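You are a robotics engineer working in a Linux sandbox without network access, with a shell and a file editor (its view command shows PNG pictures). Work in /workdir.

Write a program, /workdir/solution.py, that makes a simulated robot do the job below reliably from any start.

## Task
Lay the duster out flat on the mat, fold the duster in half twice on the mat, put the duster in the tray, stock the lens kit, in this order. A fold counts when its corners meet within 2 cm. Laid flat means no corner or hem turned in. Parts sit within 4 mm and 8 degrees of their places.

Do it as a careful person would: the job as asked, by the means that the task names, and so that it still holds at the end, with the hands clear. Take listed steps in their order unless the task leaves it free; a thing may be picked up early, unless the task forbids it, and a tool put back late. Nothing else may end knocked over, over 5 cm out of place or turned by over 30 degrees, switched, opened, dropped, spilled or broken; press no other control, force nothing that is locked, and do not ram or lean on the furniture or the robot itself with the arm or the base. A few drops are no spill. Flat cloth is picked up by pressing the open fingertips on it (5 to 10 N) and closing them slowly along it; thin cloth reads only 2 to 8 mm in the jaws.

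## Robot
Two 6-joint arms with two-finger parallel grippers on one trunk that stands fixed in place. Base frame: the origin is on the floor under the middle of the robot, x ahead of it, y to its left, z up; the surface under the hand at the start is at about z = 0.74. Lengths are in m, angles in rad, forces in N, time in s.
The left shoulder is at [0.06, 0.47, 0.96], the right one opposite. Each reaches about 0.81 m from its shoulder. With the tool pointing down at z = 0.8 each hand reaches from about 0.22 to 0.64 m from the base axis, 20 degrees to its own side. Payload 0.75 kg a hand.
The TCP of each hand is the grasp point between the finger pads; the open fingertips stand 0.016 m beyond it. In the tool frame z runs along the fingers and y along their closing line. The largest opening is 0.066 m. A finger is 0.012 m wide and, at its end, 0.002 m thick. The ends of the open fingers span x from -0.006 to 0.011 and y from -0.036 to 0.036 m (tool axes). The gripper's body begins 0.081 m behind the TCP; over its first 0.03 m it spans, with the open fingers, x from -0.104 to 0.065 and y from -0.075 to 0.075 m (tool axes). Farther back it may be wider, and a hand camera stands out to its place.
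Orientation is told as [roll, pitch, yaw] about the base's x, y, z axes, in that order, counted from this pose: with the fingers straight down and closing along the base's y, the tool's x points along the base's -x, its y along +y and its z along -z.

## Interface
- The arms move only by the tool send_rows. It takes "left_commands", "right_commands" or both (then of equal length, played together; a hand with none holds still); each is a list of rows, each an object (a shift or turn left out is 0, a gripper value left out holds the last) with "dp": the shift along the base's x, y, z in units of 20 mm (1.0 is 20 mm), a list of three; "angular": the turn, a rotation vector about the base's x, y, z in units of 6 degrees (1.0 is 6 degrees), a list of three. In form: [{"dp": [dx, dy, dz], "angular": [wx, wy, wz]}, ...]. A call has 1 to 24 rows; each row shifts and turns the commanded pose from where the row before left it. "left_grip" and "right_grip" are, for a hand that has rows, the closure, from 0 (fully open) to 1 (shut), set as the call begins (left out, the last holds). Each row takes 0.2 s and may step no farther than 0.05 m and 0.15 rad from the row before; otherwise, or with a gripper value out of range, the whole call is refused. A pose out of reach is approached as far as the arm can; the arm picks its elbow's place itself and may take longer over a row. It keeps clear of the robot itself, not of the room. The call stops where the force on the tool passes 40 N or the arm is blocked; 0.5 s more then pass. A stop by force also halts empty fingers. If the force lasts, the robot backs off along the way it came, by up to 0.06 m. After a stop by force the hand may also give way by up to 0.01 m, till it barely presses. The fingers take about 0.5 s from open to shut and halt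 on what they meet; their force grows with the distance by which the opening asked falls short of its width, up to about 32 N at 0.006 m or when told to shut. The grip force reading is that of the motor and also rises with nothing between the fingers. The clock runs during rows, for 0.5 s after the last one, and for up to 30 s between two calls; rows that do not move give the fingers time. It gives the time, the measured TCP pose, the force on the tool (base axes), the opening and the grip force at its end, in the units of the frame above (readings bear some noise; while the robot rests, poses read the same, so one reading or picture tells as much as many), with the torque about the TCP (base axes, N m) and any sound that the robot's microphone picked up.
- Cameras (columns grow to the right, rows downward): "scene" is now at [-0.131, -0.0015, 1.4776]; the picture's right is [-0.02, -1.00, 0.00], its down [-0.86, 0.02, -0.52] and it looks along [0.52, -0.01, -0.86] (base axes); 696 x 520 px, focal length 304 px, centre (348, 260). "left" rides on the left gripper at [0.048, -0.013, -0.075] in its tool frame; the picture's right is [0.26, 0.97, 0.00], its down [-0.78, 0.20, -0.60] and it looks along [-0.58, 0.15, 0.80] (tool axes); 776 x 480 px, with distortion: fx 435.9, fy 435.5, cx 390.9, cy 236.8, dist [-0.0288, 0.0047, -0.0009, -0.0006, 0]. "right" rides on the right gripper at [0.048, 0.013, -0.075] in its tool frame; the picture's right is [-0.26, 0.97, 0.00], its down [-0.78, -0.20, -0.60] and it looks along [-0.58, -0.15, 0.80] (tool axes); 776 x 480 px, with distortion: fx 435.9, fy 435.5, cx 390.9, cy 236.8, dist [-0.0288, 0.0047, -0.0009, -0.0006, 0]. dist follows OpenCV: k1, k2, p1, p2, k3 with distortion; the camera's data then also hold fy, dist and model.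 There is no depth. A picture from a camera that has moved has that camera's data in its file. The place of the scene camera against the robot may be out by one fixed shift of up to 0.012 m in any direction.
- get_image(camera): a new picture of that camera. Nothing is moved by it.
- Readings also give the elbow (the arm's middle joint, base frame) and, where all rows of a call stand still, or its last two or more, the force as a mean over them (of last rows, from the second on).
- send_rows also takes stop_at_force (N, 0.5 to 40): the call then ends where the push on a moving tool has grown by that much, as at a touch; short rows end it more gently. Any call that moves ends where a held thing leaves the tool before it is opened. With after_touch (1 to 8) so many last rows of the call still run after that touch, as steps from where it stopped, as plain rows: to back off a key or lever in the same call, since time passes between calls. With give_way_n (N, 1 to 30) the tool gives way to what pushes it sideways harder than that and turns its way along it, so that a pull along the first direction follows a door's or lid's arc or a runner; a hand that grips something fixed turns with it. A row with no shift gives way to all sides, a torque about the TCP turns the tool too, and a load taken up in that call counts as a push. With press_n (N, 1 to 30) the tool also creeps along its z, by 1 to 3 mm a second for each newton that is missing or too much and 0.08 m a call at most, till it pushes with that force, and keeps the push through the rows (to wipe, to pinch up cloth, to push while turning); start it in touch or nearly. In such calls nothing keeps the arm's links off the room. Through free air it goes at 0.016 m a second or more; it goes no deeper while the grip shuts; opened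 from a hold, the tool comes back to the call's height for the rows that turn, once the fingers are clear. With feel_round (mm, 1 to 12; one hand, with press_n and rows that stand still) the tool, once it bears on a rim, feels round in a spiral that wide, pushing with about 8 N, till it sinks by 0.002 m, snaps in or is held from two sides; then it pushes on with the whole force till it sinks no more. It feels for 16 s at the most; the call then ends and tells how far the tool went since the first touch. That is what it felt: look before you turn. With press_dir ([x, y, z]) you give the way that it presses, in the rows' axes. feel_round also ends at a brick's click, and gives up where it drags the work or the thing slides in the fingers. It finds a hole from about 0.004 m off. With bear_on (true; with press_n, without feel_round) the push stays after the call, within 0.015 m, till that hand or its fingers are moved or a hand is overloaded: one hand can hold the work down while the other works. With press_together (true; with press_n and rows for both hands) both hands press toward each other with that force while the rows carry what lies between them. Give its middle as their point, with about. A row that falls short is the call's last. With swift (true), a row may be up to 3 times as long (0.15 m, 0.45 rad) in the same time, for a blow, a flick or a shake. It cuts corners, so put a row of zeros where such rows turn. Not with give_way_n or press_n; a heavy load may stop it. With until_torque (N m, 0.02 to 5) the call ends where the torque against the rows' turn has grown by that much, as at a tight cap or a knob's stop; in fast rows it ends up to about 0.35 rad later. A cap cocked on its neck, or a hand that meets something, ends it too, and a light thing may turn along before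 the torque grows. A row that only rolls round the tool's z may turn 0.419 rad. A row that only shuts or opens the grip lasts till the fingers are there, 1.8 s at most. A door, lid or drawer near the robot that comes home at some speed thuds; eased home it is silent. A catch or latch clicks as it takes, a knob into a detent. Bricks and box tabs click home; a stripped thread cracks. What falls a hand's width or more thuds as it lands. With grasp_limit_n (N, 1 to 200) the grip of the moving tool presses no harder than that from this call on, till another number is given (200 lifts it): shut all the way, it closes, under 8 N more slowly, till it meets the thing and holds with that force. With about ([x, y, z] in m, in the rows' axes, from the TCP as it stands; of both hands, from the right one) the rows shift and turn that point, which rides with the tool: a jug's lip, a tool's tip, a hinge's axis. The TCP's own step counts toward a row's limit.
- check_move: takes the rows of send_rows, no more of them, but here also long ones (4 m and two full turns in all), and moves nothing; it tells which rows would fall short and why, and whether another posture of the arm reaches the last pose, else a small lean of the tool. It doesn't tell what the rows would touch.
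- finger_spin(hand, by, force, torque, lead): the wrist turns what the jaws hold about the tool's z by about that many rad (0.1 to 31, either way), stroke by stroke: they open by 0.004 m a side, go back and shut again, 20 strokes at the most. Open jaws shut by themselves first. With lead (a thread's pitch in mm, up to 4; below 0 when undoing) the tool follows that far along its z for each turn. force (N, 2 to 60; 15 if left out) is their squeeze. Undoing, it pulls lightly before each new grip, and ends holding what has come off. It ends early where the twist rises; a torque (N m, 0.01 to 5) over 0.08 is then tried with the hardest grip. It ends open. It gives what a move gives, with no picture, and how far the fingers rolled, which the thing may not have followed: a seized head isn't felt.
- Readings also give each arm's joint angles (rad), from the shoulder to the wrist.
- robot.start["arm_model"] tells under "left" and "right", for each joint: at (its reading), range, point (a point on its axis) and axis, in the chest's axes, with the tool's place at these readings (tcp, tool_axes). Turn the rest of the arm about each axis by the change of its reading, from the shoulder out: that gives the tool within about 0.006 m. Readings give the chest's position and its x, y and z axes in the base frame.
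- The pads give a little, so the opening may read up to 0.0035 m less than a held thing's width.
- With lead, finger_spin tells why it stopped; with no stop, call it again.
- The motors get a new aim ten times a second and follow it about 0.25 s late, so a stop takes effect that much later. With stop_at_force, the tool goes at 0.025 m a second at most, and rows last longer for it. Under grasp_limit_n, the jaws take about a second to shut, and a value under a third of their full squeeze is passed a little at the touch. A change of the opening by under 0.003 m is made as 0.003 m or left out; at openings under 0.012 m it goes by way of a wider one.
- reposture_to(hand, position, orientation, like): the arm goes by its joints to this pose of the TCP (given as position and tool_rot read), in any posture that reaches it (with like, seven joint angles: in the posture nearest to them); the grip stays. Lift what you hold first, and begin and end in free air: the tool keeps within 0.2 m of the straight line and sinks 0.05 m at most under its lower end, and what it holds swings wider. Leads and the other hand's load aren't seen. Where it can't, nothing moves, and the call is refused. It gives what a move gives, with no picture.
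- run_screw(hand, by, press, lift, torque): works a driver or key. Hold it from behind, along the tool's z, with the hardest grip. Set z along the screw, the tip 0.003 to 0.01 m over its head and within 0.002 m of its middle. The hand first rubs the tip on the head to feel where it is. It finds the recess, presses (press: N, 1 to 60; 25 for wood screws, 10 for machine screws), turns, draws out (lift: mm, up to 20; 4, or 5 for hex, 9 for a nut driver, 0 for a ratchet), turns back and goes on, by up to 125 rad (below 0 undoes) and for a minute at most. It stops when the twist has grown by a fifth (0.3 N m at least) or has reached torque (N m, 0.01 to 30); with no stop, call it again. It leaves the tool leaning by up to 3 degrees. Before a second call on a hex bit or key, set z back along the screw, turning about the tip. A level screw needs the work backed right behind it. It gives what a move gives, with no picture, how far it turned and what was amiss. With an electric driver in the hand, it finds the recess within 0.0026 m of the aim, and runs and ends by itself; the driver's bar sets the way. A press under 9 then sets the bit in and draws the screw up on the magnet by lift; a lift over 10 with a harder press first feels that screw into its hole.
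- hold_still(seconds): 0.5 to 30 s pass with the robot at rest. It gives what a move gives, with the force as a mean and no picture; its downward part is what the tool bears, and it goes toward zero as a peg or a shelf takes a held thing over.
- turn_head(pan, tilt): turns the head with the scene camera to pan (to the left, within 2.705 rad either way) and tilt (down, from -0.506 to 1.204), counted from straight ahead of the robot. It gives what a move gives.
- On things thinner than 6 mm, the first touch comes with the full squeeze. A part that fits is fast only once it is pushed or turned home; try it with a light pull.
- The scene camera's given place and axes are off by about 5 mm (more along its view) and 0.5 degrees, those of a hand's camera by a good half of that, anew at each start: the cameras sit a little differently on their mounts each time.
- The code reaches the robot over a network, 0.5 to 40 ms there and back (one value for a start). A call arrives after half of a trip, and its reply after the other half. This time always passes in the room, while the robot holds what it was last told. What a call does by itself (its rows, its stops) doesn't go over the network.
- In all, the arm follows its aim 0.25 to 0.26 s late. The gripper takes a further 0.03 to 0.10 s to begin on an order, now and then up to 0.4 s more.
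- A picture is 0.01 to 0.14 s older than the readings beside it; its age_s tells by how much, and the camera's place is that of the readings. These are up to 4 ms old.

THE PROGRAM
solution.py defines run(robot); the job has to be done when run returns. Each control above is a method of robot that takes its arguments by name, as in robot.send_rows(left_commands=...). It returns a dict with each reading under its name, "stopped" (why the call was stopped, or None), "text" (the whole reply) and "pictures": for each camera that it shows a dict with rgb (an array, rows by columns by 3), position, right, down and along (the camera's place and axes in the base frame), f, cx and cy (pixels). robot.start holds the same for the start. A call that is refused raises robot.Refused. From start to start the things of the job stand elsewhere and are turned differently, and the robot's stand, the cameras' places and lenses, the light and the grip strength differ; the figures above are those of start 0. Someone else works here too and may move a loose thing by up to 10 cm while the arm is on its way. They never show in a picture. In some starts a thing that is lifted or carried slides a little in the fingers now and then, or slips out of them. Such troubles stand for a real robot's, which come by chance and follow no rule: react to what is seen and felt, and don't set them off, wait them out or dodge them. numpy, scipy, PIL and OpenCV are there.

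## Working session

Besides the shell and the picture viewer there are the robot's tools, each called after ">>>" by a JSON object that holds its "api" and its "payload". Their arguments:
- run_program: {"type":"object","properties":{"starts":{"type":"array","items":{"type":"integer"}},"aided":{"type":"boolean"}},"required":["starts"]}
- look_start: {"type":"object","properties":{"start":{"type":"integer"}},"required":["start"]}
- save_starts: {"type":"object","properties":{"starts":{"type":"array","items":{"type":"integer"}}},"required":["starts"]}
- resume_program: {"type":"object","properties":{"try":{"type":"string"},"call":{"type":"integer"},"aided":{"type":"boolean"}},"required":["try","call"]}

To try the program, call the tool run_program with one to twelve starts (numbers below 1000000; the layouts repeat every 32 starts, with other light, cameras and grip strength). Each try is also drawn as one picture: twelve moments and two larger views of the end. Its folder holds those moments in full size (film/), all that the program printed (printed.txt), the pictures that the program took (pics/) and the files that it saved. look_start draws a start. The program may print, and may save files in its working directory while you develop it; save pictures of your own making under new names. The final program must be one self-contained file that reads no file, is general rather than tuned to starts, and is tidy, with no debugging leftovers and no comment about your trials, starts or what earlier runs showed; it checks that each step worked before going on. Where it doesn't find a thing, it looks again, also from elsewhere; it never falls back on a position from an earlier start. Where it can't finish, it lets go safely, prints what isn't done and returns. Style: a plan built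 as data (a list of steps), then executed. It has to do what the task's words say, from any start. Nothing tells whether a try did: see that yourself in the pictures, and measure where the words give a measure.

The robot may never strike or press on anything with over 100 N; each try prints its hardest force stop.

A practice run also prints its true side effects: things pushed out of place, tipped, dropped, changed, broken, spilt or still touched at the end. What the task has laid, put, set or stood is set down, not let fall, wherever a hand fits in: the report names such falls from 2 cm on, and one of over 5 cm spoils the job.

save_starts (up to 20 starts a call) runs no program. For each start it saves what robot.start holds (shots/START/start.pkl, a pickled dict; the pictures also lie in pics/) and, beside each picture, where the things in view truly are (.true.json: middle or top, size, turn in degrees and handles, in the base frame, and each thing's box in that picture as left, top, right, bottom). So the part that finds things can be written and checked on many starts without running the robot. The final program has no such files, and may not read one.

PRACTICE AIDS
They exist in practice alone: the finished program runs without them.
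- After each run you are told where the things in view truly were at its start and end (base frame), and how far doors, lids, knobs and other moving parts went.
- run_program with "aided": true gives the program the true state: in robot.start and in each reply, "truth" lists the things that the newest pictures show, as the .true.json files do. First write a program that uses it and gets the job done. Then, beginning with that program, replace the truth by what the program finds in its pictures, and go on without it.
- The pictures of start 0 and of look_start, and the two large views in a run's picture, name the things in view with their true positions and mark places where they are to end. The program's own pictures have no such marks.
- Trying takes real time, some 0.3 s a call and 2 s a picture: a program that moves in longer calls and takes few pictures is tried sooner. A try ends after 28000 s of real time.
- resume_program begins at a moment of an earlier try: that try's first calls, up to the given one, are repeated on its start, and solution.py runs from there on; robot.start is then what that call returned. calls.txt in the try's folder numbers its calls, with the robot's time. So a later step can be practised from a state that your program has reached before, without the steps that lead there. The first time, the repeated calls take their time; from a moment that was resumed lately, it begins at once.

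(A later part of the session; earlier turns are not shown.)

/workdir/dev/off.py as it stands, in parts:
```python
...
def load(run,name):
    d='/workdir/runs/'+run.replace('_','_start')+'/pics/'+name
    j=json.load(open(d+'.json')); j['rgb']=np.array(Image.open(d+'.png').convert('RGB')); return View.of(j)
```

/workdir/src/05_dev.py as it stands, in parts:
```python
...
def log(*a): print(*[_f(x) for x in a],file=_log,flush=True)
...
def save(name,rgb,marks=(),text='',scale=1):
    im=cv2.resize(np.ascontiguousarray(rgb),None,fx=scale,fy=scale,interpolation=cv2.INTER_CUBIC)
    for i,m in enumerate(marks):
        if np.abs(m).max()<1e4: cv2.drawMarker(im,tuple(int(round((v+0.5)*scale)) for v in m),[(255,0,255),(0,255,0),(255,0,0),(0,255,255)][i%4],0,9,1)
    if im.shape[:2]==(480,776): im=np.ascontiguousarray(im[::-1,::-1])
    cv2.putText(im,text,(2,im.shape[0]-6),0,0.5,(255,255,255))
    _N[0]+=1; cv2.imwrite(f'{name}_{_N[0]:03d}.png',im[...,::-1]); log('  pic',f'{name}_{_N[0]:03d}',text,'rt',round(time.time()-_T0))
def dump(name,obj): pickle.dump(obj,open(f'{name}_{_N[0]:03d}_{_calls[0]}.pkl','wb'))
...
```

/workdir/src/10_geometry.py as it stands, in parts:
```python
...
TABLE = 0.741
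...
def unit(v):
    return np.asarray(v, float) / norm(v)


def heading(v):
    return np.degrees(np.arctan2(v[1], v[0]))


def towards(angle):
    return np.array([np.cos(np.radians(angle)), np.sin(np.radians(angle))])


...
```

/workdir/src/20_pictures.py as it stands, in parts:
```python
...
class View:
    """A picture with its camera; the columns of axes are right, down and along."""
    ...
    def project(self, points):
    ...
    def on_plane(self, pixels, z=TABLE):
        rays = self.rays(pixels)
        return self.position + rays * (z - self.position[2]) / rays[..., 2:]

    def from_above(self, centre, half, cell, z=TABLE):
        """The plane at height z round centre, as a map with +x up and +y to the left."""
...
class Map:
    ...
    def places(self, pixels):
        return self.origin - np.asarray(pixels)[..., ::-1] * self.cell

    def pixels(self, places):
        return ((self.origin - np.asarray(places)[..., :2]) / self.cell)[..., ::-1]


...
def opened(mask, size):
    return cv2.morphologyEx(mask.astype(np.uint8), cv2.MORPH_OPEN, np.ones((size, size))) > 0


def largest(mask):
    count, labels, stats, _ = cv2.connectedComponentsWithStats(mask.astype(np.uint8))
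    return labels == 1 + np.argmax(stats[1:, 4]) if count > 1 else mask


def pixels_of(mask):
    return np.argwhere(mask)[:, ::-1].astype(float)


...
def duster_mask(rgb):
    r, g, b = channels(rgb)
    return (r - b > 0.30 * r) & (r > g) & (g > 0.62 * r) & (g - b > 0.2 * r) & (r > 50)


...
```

View /workdir/pics/a.png

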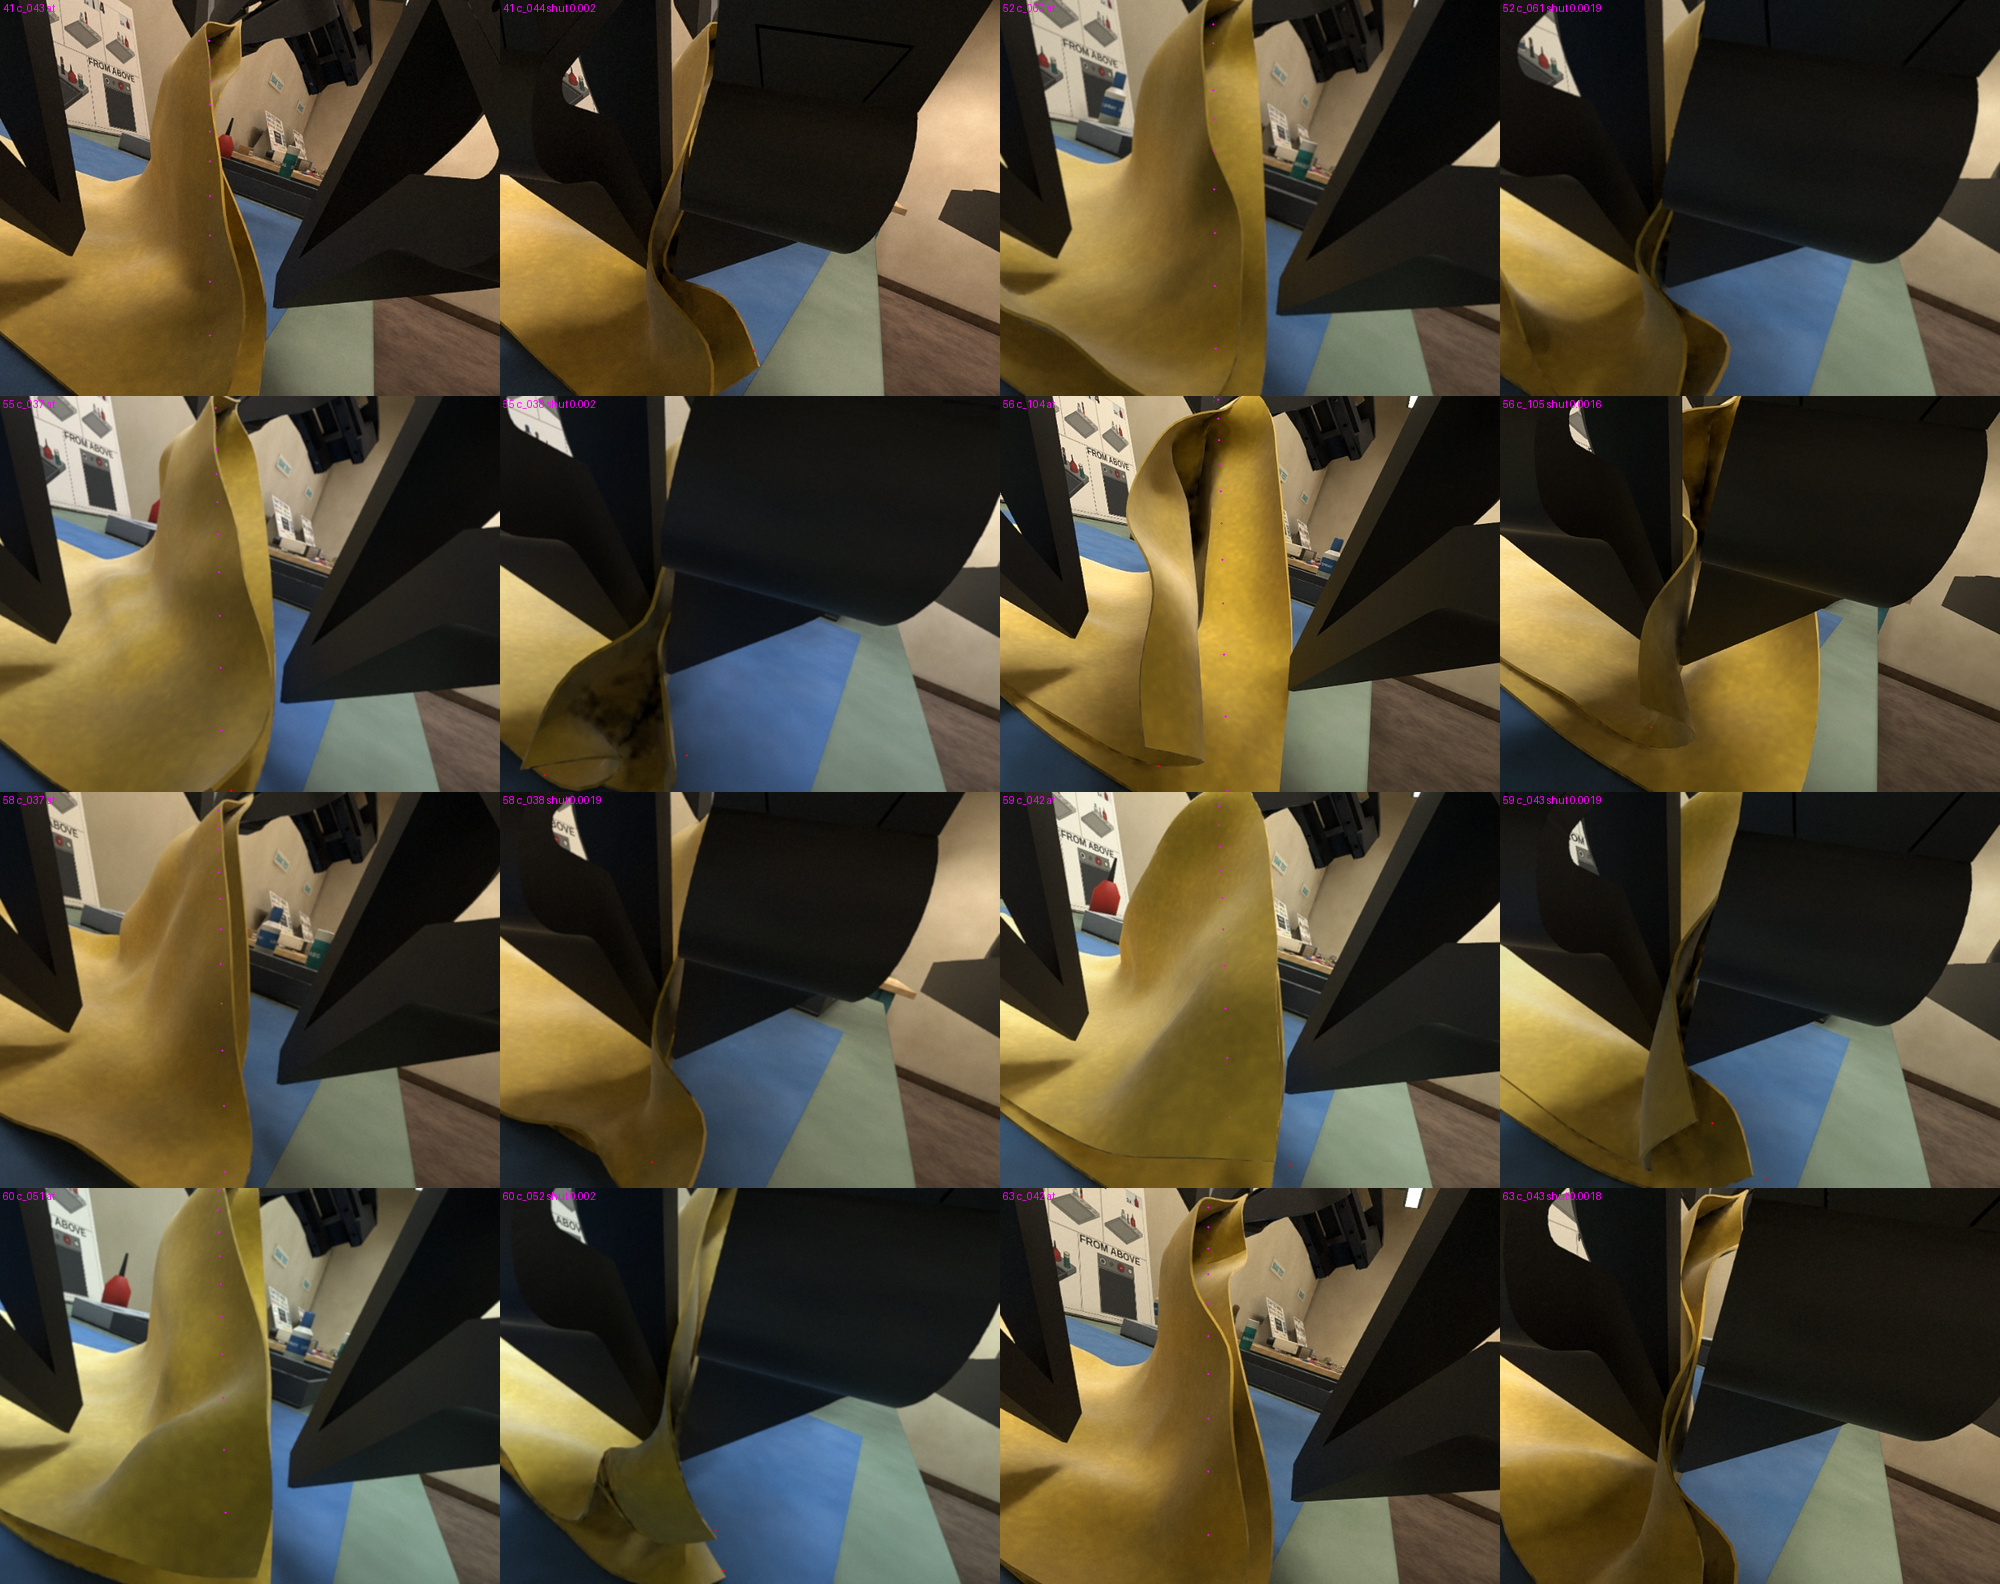

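```bash
cd /workdir; cat > /tmp/h.py <<'E'
import glob,re
from PIL import Image, ImageDraw
rows=[]
for s in '41 52 54 55 63 58 59 60 56 57 61'.split():
    d=f'/workdir/runs/125_start{s}'; on=False; row=[]; info=''
    for l in open(d+'/log.txt'):
        if l.startswith('STEP'): on='once' in l
        if on and l.startswith(('WRIST','SLACK','TOUCH','CLOSED')): info+=' | '+l.strip()[:170] if l.startswith(('WRIST','SLACK')) else ''
        if on and l.startswith('SHUT') and 'right' in l: info+=' | '+l.strip()[:60]
        m=re.match(r'  pic (h_\w+) (r .*) rt',l)
        if m and on:
            im=Image.open(f'{d}/{m.group(1)}.png').convert('RGB').resize((330,251)); ImageDraw.Draw(im).text((3,2),f'{s} {m.group(2)[:30]}',fill=(255,0,255)); row.append(im)
    rows.append(row[-2:]); print(s,len(row),info)
W=Image.new('RGB',(330*6,251*4))
for i,r in enumerate(rows):
    for j,im in enumerate(r): W.paste(im,((i%3*2+j)*330,i//3*251))
W.save('/workdir/pics/a.png')
E
python3 /tmp/h.py
```

```text
41 2  | WRIST [0.488, -0.055] 89.0763 [7.7897, 89.0763, 11] | SLACK 0.0 0.3148 {'left': [0.493, 0.246], 'right': [0.488, -0.069]} | SHUT 186 right 0.002 22.2 [0.488, -0.049, 0.744] 2.6 [[0.636
52 2  | WRIST [0.423, 0.022] 88.7792 [7.7205, 88.7792, 14] | SLACK 0.0 0.3125 {'left': [0.434, 0.322], 'right': [0.426, 0.009]} | SHUT 271 right 0.0019 25.7 [0.426, 0.031, 0.745] 1.3 [[0.295
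54 2  | WRIST [0.432, 0.016] 90.0465 [7.9517, 90.0465, 14] | SLACK 0.0 0.3128 {'left': [0.432, 0.318], 'right': [0.435, 0.005]} | SHUT 183 right 0.002 19.8 [0.431, 0.026, 0.747] 1.3 [[0.564,
55 2  | WRIST [0.44, -0.016] 89.5793 [7.2507, 89.5793, 11] | SLACK 0.0 0.3132 {'left': [0.441, 0.283], 'right': [0.445, -0.03]} | SHUT 150 right 0.002 31.6 [0.444, -0.01, 0.745] 0.8 [[0.581,
63 2  | WRIST [0.494, -0.063] 90.1681 [8.0026, 90.1681, 11] | SLACK 0.0 0.3123 {'left': [0.493, 0.238], 'right': [0.499, -0.075]} | SHUT 165 right 0.0018 25.1 [0.496, -0.058, 0.745] 1.7 [[0.62
58 2  | WRIST [0.436, 0.013] 89.6152 [7.9524, 89.6152, 14] | SLACK 0.0 0.313 {'left': [0.436, 0.316], 'right': [0.441, 0.003]} | SHUT 146 right 0.0019 24.7 [0.441, 0.023, 0.748] 2.1 [[0.583
59 2  | WRIST [0.438, 0.015] 92.0881 [8.2, 92.0881, 14] | SLACK 0.0022 0.3098 {'left': [0.428, 0.313], 'right': [0.441, 0.004]} | SHUT 171 right 0.0018 33.0 [0.435, 0.026, 0.746] 2.2 [[0.567
60 2  | WRIST [0.431, 0.033] 87.4351 [8.4838, 87.4351, 17] | SLACK 0.0 0.3149 {'left': [0.446, 0.333], 'right': [0.431, 0.019]} | SHUT 268 right 0.002 13.8 [0.431, 0.042, 0.745] 1.9 [[0.586,
56 2  | WRIST [0.488, -0.063] 90.1269 [7.954, 90.1269, 11] | SLACK 0.0 0.3163 {'left': [0.493, 0.238], 'right': [0.491, -0.079]} | SHUT 438 right 0.0018 5.7 [0.489, -0.057, 0.745] 0.6 [[0.351
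57 2  | WRIST [0.441, -0.057] 89.8271 [7.5576, 89.8271, 11] | SLACK 0.0005 0.3115 {'left': [0.444, 0.245], 'right': [0.456, -0.067]} | SHUT 187 right 0.002 12.7 [0.454, -0.045, 0.747] 1.2 [[0.579
61 2  | WRIST [0.439, -0.056] 91.1999 [7.6685, 91.1999, 11] | SLACK 0.0 0.3173 {'left': [0.439, 0.245], 'right': [0.444, -0.072]} | SHUT 465 right 0.0022 19.2 [0.442, -0.053, 0.745] 1.3 [[0.3,
```

View /workdir/pics/a.png

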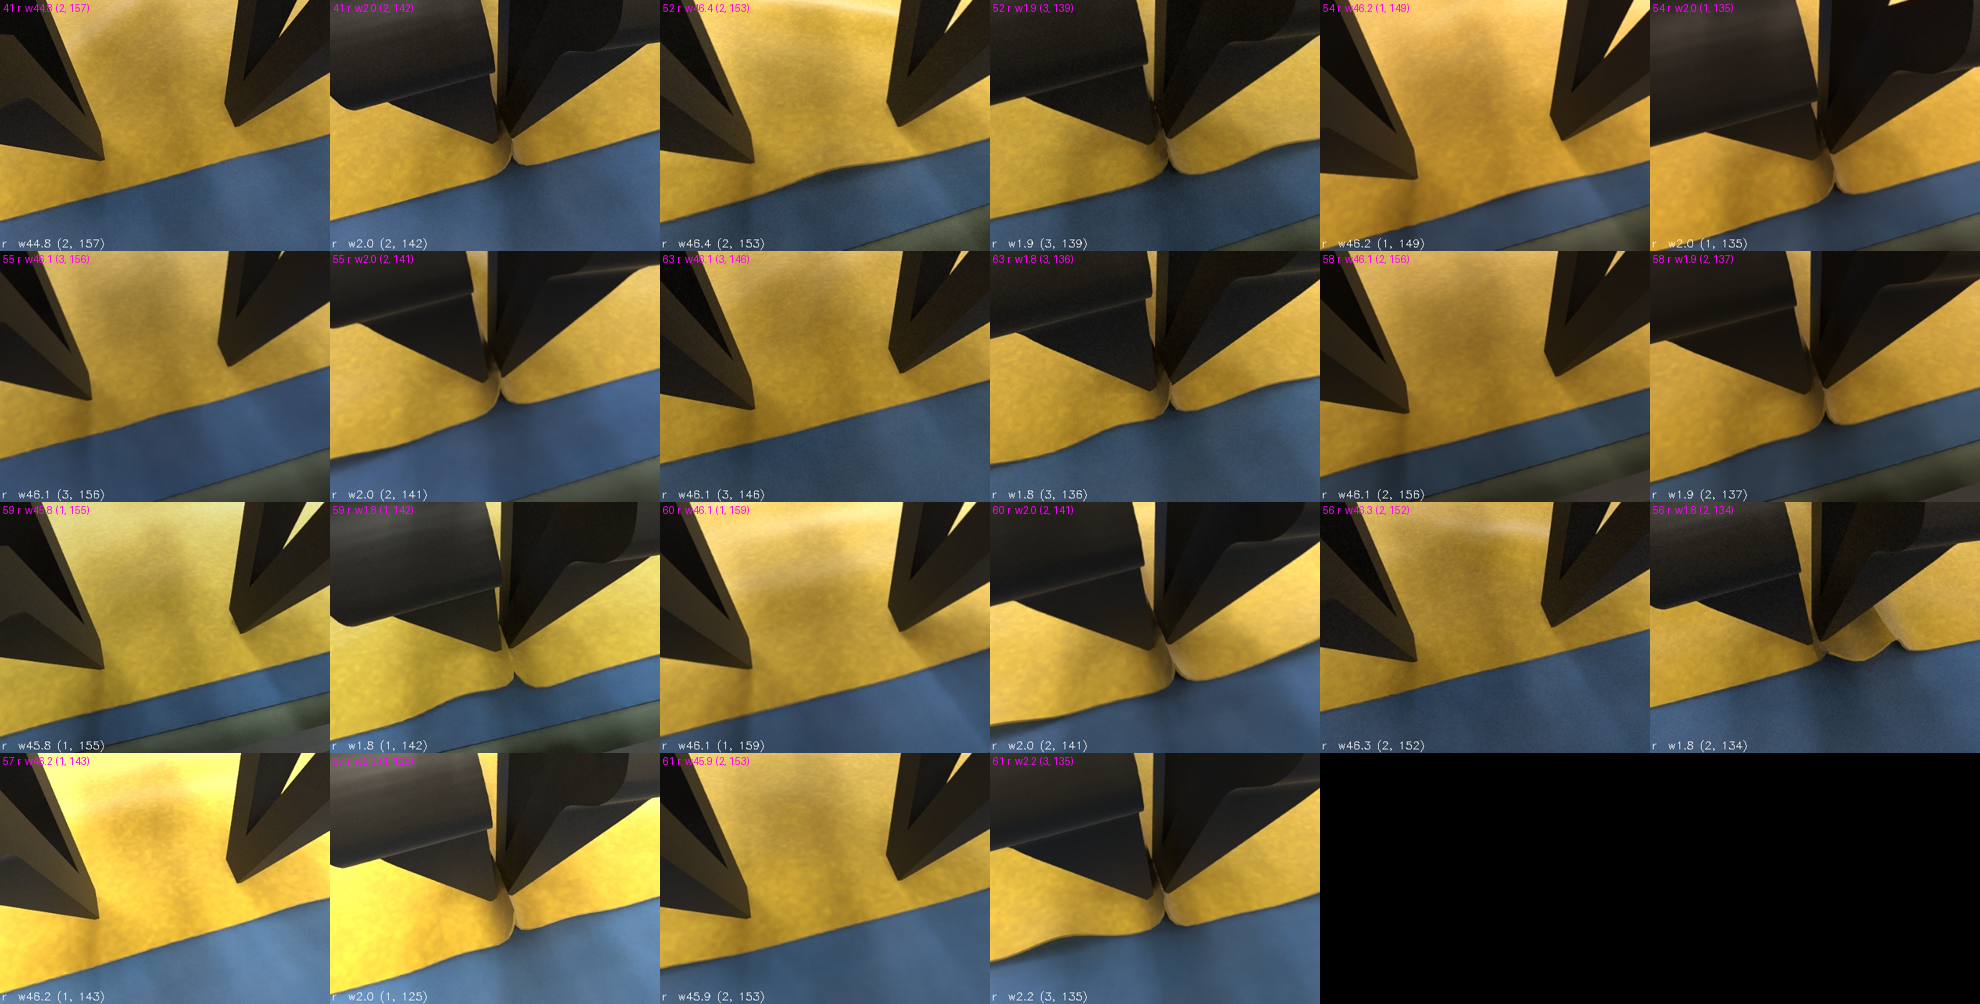

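```bash
cd /workdir; for s in 57 58 56 55; do echo == $s; awk '/^STEP fold the duster once/{on=1} /^STEP fold the duster again/{on=0} on' runs/125_start$s/log.txt | grep -E "^(SHEET|R flat|CORNER|TOUCH|level|CLOSED)" | cut -c1-230; done; grep -B12 "^TROUBLE" runs/125_start56/log.txt | cut -c1-200;  python3 dev/g.py 125 57,58,56 "v:before,c:far,c:end" 560
```

```text
== 57
SHEET before [[0.596, 0.25], [0.599, -0.069], [0.284, -0.076], [0.288, 0.246]] [0.319, 0.315, 0.322, 0.308] [0.002, 0.006, 0.009, 0.01] 0.0089 [[0, 15], [1, 6], [2, 3], [3, 8]]
R flat [[0.597, 0.235, 0.741], [0.599, -0.063, 0.741], [0.287, -0.075, 0.741], [0.287, 0.238, 0.754]]
CORNER [0.596, 0.25] [0.597, 0.242] [0.5, 7.0]
CORNER [0.284, -0.076] [0.308, -0.072] [21.1, 3.1]
CORNER [0.288, 0.246] [0.29, 0.247] [3.4, 9.3]
CORNER [0.599, -0.069] [0.604, -0.051] [4.6, 11.6]
TOUCH ['left', [0.8, -0.9], [0.0, -0.1, -0.0], [-5.3, 2.5, 8.6]] ['right', [-1.3, -2.1], [-0.1, 0.5, -0.2], [-3.3, -4.6, 10.2]]
CLOSED 184 left 0.005 4.4
CLOSED 184 right 0.0023 13.3
CORNER [0.606, 0.229] [0.602, 0.224] [3.1, -0.8]
CORNER [0.29, 0.23] [0.289, 0.245] [2.3, 4.8]
== 58
SHEET before [[0.595, 0.318], [0.595, -0.001], [0.277, -0.004], [0.281, 0.313]] [0.318, 0.318, 0.316, 0.313] [0.005, 0.001, 0.008, 0.01] 0.0083 [[0, 6], [3, 6], [2, 11], [1, 6]]
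R flat [[0.6, 0.319, 0.741], [0.287, 0.313, 0.755], [0.288, -0.003, 0.749], [0.6, 0.003, 0.746]]
CORNER [0.595, 0.318] [0.592, 0.316] [-7.9, -3.3]
CORNER [0.277, -0.004] [0.284, -0.001] [-3.7, 2.1]
CORNER [0.281, 0.313] [0.279, 0.316] [-7.9, 2.8]
CORNER [0.595, -0.001] [0.598, 0.012] [-2.5, 9.3]
TOUCH ['left', [-0.2, -1.7], [-0.5, 0.1, -0.4], [-4.4, 1.1, 8.3]] ['right', [-1.4, -1.2], [-0.1, 0.2, -0.2], [-5.5, -6.8, 8.6]]
CLOSED 143 left 0.0022 7.5
CLOSED 143 right 0.0019 25.1
CORNER [0.604, 0.229] [0.594, 0.229] [-6.2, -4.3]
CORNER [0.288, 0.23] [0.269, 0.225] [-5.2, -7.4]
== 56
SHEET before [[0.644, 0.237], [0.642, -0.077], [0.334, -0.079], [0.33, 0.239]] [0.314, 0.308, 0.318, 0.315] [0.007, 0.002, 0.007, 0.007] 0.0105 [[3, 6], [2, 12], [1, 10], [0, 2]]
R flat [[0.332, 0.24, 0.745], [0.333, -0.069, 0.752], [0.643, -0.065, 0.741], [0.646, 0.232, 0.741]]
CORNER [0.644, 0.237] [0.649, 0.227] [3.2, -4.6]
CORNER [0.334, -0.079] [0.335, -0.066] [2.4, 3.4]
CORNER [0.33, 0.239] [0.336, 0.239] [4.2, -0.9]
CORNER [0.642, -0.077] [0.646, -0.074] [2.5, -9.4]
TOUCH ['left', [0.1, 0.4], [-0.0, 0.0, -0.1], [-5.3, 1.6, 9.4]] ['right', [-0.9, -0.6], [-0.3, 0.5, -0.3], [-4.6, -5.6, 9.3]]
CLOSED 435 left 0.0021 7.7
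CLOSED 435 right 0.0075 24.4
CORNER [0.624, 0.24] [0.622, 0.224] [4.2, -3.9]
CORNER [0.308, 0.24] [0.314, 0.245] [3.7, -3.8]
== 55
SHEET before [[0.593, 0.287], [0.598, -0.026], [0.282, -0.036], [0.291, 0.278]] [0.313, 0.315, 0.313, 0.302] [0.002, 0.003, 0.011, 0.004] 0.0077 [[0, 9], [3, 8], [2, 7], [1, 10]]
R flat [[0.596, 0.278, 0.745], [0.285, 0.27, 0.749], [0.288, -0.04, 0.749], [0.601, -0.033, 0.741]]
CORNER [0.593, 0.287] [0.596, 0.286] [-0.1, 7.9]
CORNER [0.282, -0.036] [0.29, -0.03] [2.0, 10.1]
CORNER [0.291, 0.278] [0.286, 0.277] [0.9, 6.6]
CORNER [0.598, -0.026] [0.601, -0.024] [-0.2, 8.5]
TOUCH ['left', [1.5, -0.9], [-0.2, -0.3, -0.3], [-5.5, 2.6, 9.2]] ['right', [-1.1, -0.5], [-0.1, 0.3, 0.1], [-2.1, -4.8, 10.2]]
TOUCH ['left', [-0.5, 0.3], [0.1, 0.2, 0.1], [-4.2, 1.7, 7.7]]
CLOSED 147 left 0.002 8.3
CLOSED 147 right 0.0043 5.5
CORNER [0.605, 0.228] [0.593, 0.235] [0.2, 7.7]
CORNER [0.29, 0.228] [0.28, 0.224] [1.7, 3.5]
  pic c_105 shut 0.0016 rt 1667
R shut 476 0.0016 0.0018 [[0.611, 0.231, 0.746], [0.333, 0.252, 0.764], [0.306, 0.244, 0.751], [0.615, 0.229, 0.741]] 0.1029
  > 477 628.2 l [0.362, 0.2, 0.885] [-73, 0, -8] F[-1.9, 1.5, 0.4] w0.0016/33.0 r [0.363, 0.085, 0.883] [-80, 10, 50] F[-1.4, -2.8, 0.8] w0.0018/5.2  
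  > 478 629.0 l [0.362, 0.199, 0.885] [-73, 0, -8] F[-2.0, 1.5, 0.0] w0.0016/32.7 r [0.363, 0.086, 0.883] [-80, 10, 50] F[-2.2, -3.1, -0.1] w0.0018/5.6  
  pic p_106 (0, 8) rt 1683
CORNER [0.495, 0.25] [0.485, 0.275] [6.7, -3.8]
  pic p_107 (0, 7) rt 1683
CORNER [0.485, 0.275] [0.484, 0.276] [6.4, -3.2]
  pic c_108 far rt 1685
R far 480 [[0.478, 0.279, 0.747], [0.353, 0.232, 0.903], [0.311, 0.097, 0.749], [0.516, 0.231, 0.741]] [[0.362, 0.197, 0.869], [0.365, 0.098, 0.873]] [0.484, 0.276]
  > 481 631.0 l [0.431, 0.231, 0.834] [-89, -9, -8] F[-1.6, 0.7, 0.6] w0.0016/33.0 r [0.426, 0.118, 0.827] [-108, 9, 51] F[-2.9, -2.7, 1.6] w0.0018/4.8  
  > 482 631.7 l [0.431, 0.231, 0.833] [-89, -10, -8] F[-2.6, 1.2, 0.5] w0.0016/32.5 r [0.426, 0.118, 0.826] [-108, 9, 51] F[-2.2, -2.2, 1.2] w0.0018/5.3  
TROUBLE 483 the duster's edge is not where it was
(1680, 1680)
```

View /workdir/pics/a.png

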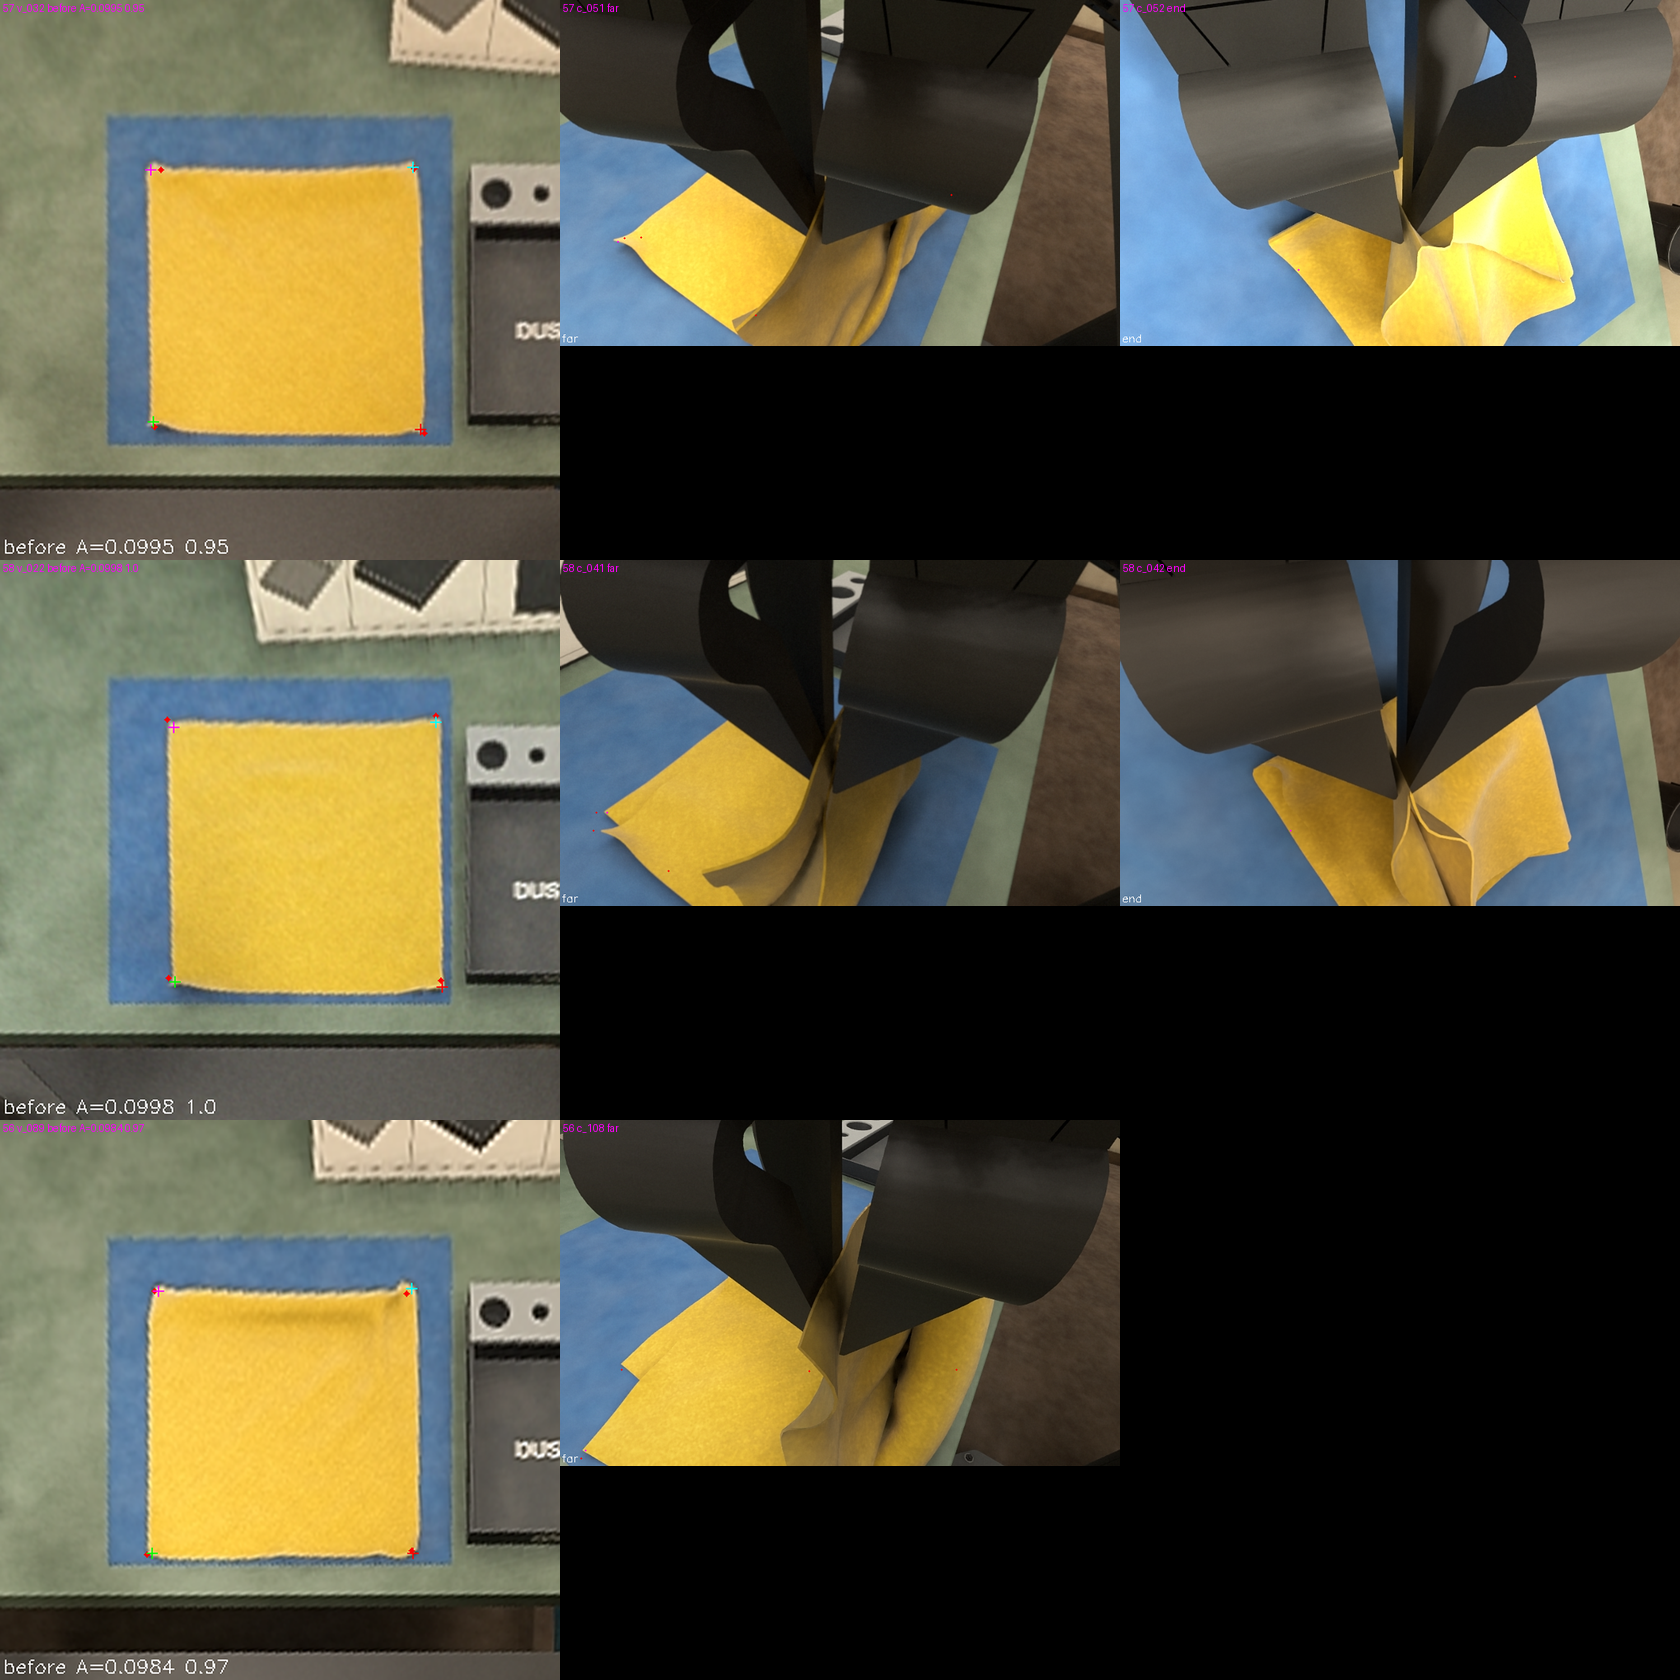

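```bash
cd /workdir; sed -i 's/return (r - b > 0.30 \* r) \& (r > g) \& /return (r - b > 0.30 * r) \& ((r > g) | (r > 245)) \& /' src/20_pictures.py; grep -n "r > 245" src/20_pictures.py
cat > dev/ld.py <<'E'
import sys,glob,pickle,os,numpy as np,cv2
os.chdir('/tmp'); ns={}
src=''.join(open(f).read() for f in ['/workdir/src/05_dev.py']+sorted(glob.glob('/workdir/src/[1-9]*.py')))
exec(src,globals()); os.chdir('/workdir')
E
cat > /tmp/k.py <<'E'
exec(open('/workdir/dev/ld.py').read())
items=[]
for f in sorted(glob.glob('runs/12[3-9]_*/loose_*.pkl')):
    rgb,p,a,l,d,guess,end,c=pickle.load(open(f,'rb')); 
    if end==-1 and any(i[0][:-14]==f[:-14] and i[3]==-1 for i in items): continue
    items.append((f,View(rgb,p,a,l,d),guess,end,c,'loose'))
for f in sorted(glob.glob('runs/1[12][0-9]_*/cp_*.pkl')):
    rgb,p,a,l,d,text,lt,rt,c=pickle.load(open(f,'rb'))
    if text=='far' and int(f[5:8])>=121: items.append((f,View(rgb,p,a,l,d),c[np.argsort(c[:,2])[:2]].mean(0)[:2] if '56' not in f else c[0,:2],1,c,'far'))
for f in sorted(glob.glob('runs/1[012][0-9]_*/close_*.pkl')):
    out,c,cs=pickle.load(open(f,'rb'))
    if int(f[5:8])>=117: items.append((f,View(*out[0]),cs[0],1,c,'close'))
pickle.dump([(f,(v.rgb,v.position,v.axes,v.lens,v.distortion),g,e,c,t) for f,v,g,e,c,t in items],open('/tmp/items.pkl','wb'))
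ims=[]
for f,v,g,e,c,t in items:
    ch=v.from_above(g-0.015*np.array([e,1]),0.05,0.0005,TABLE+0.003); im=ch.rgb.copy()
    for q in c: cv2.circle(im,tuple(int(x) for x in ch.pixels(v.on_plane(v.project(q),TABLE+0.003))),2,(255,0,0),-1)
    cv2.putText(im,f[5:8]+' '+f.split('start')[1][:2]+' '+t,(2,12),0,0.45,(255,255,255)); ims.append(im)
while len(ims)%10: ims.append(ims[0]*0)
cv2.imwrite('pics/a.png',np.vstack([np.hstack(ims[i:i+10]) for i in range(0,len(ims),10)])[...,::-1]); print(len(items))
E
python3 /tmp/k.py; python3 -c "
from PIL import Image; import numpy as np,glob
for f in sorted(glob.glob('/workdir/runs/125_start57/p_03[3-6].png')):
    a=np.array(Image.open(f).convert('RGB')); m=a[...,0]>200; print(f,np.median(a[m],axis=0),(a[m][:,0]<=a[m][:,1]).mean())"
```

```text
101:    return (r - b > 0.30 * r) & ((r > g) | (r > 245)) & (g > 0.62 * r) & (g - b > 0.2 * r) & (r > 50)
48
/workdir/runs/125_start57/p_033.png [243. 190.  60.] 0.010211924892939497
/workdir/runs/125_start57/p_034.png [255. 255. 107.] 0.817932296431839
/workdir/runs/125_start57/p_035.png [238. 186.  56.] 0.012922800314642095
/workdir/runs/125_start57/p_036.png [254. 215.  73.] 0.02060202319269677
```

View /workdir/pics/a.png

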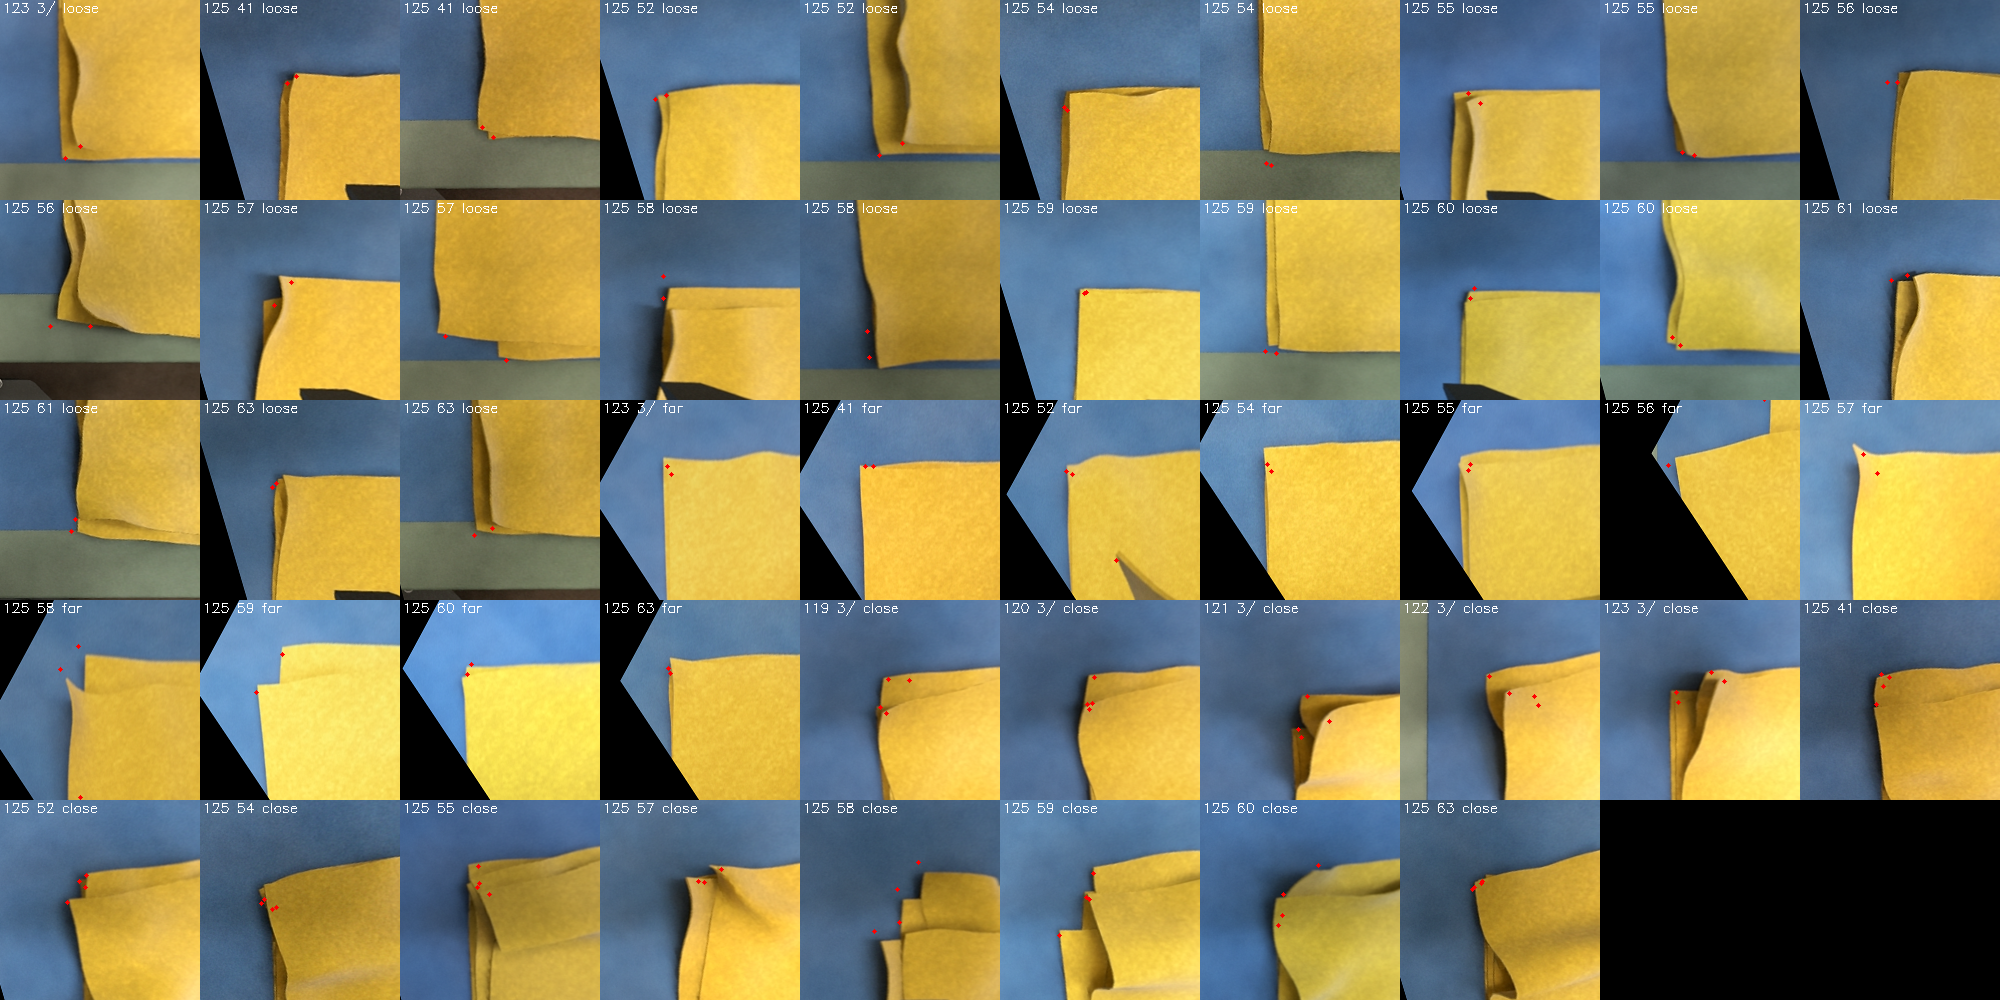

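```bash
cd /workdir; cat > /tmp/k2.py <<'E'
exec(open('/workdir/dev/ld.py').read())
from scipy.ndimage import gaussian_gradient_magnitude, gaussian_laplace
items=[(f,View(*v),g,e,c,t) for f,v,g,e,c,t in pickle.load(open('/tmp/items.pkl','rb'))]
def stack(view,point,outward):
    chart=view.from_above(point-0.02*unit(outward),0.045,0.0005,TABLE+0.003)
    cloth=largest(opened(duster_mask(chart.rgb),3))
    light=np.log(chart.rgb[...,:2].mean(2)+12.)
    seams=gaussian_laplace(light,1.6)
    top=largest(opened(cloth&(seams<TH),11))
    out=[]
    for mask,off in [(cloth,-27),(cloth,27),(top,0)]:
        pl=chart.places(pixels_of(mask)); out.append(pl[np.argmax(pl@towards(heading(outward)+off))])
    return np.array(out),chart,seams,top
TH=float(sys.argv[1]); ims=[]
for f,v,g,e,c,t in items:
    o=np.array([e,1.]); g=g.copy()
    ch=v.from_above(g-0.02*unit(o),0.04,0.0005,TABLE+0.002); pl=ch.places(pixels_of(largest(opened(duster_mask(ch.rgb),3)))); g=pl[np.argmax(pl@o)]
    pts,ch,seams,top=stack(v,g,o); im=ch.rgb.copy(); im[seams>TH]=(0,0,0); im[top]=im[top]*[0.8,1,1]
    for q in pts: cv2.circle(im,tuple(int(x) for x in ch.pixels(q)),2,(255,0,255),-1)
    near=c[np.linalg.norm(c[:,:2]-g,axis=1)<0.07]
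    if t=='far': near=near[near[:,2]<0.77]
    true=np.linalg.norm(near[:,None,:2]-near[:,:2],axis=2).max()*1000 if len(near) else -1
    t3=np.linalg.norm(near[:,None]-near,axis=2).max()*1000 if len(near) else -1
    cv2.putText(im,f[5:8]+' '+f.split('start')[1][:2]+' '+t,(2,12),0,0.45,(255,255,255))
    cv2.putText(im,f'{true:.0f}/{t3:.0f} s{norm(pts[0]-pts[1])*1000:.0f} a{norm(pts[:,None]-pts,axis=2).max()*1000:.0f}',(2,28),0,0.5,(255,255,255)); ims.append(im)
while len(ims)%10: ims.append(ims[0]*0)
cv2.imwrite('pics/a.png',np.vstack([np.hstack(ims[i:i+10]) for i in range(0,len(ims),10)])[...,::-1])
E
python3 /tmp/k2.py 0.007
```

```text
(no output)
```

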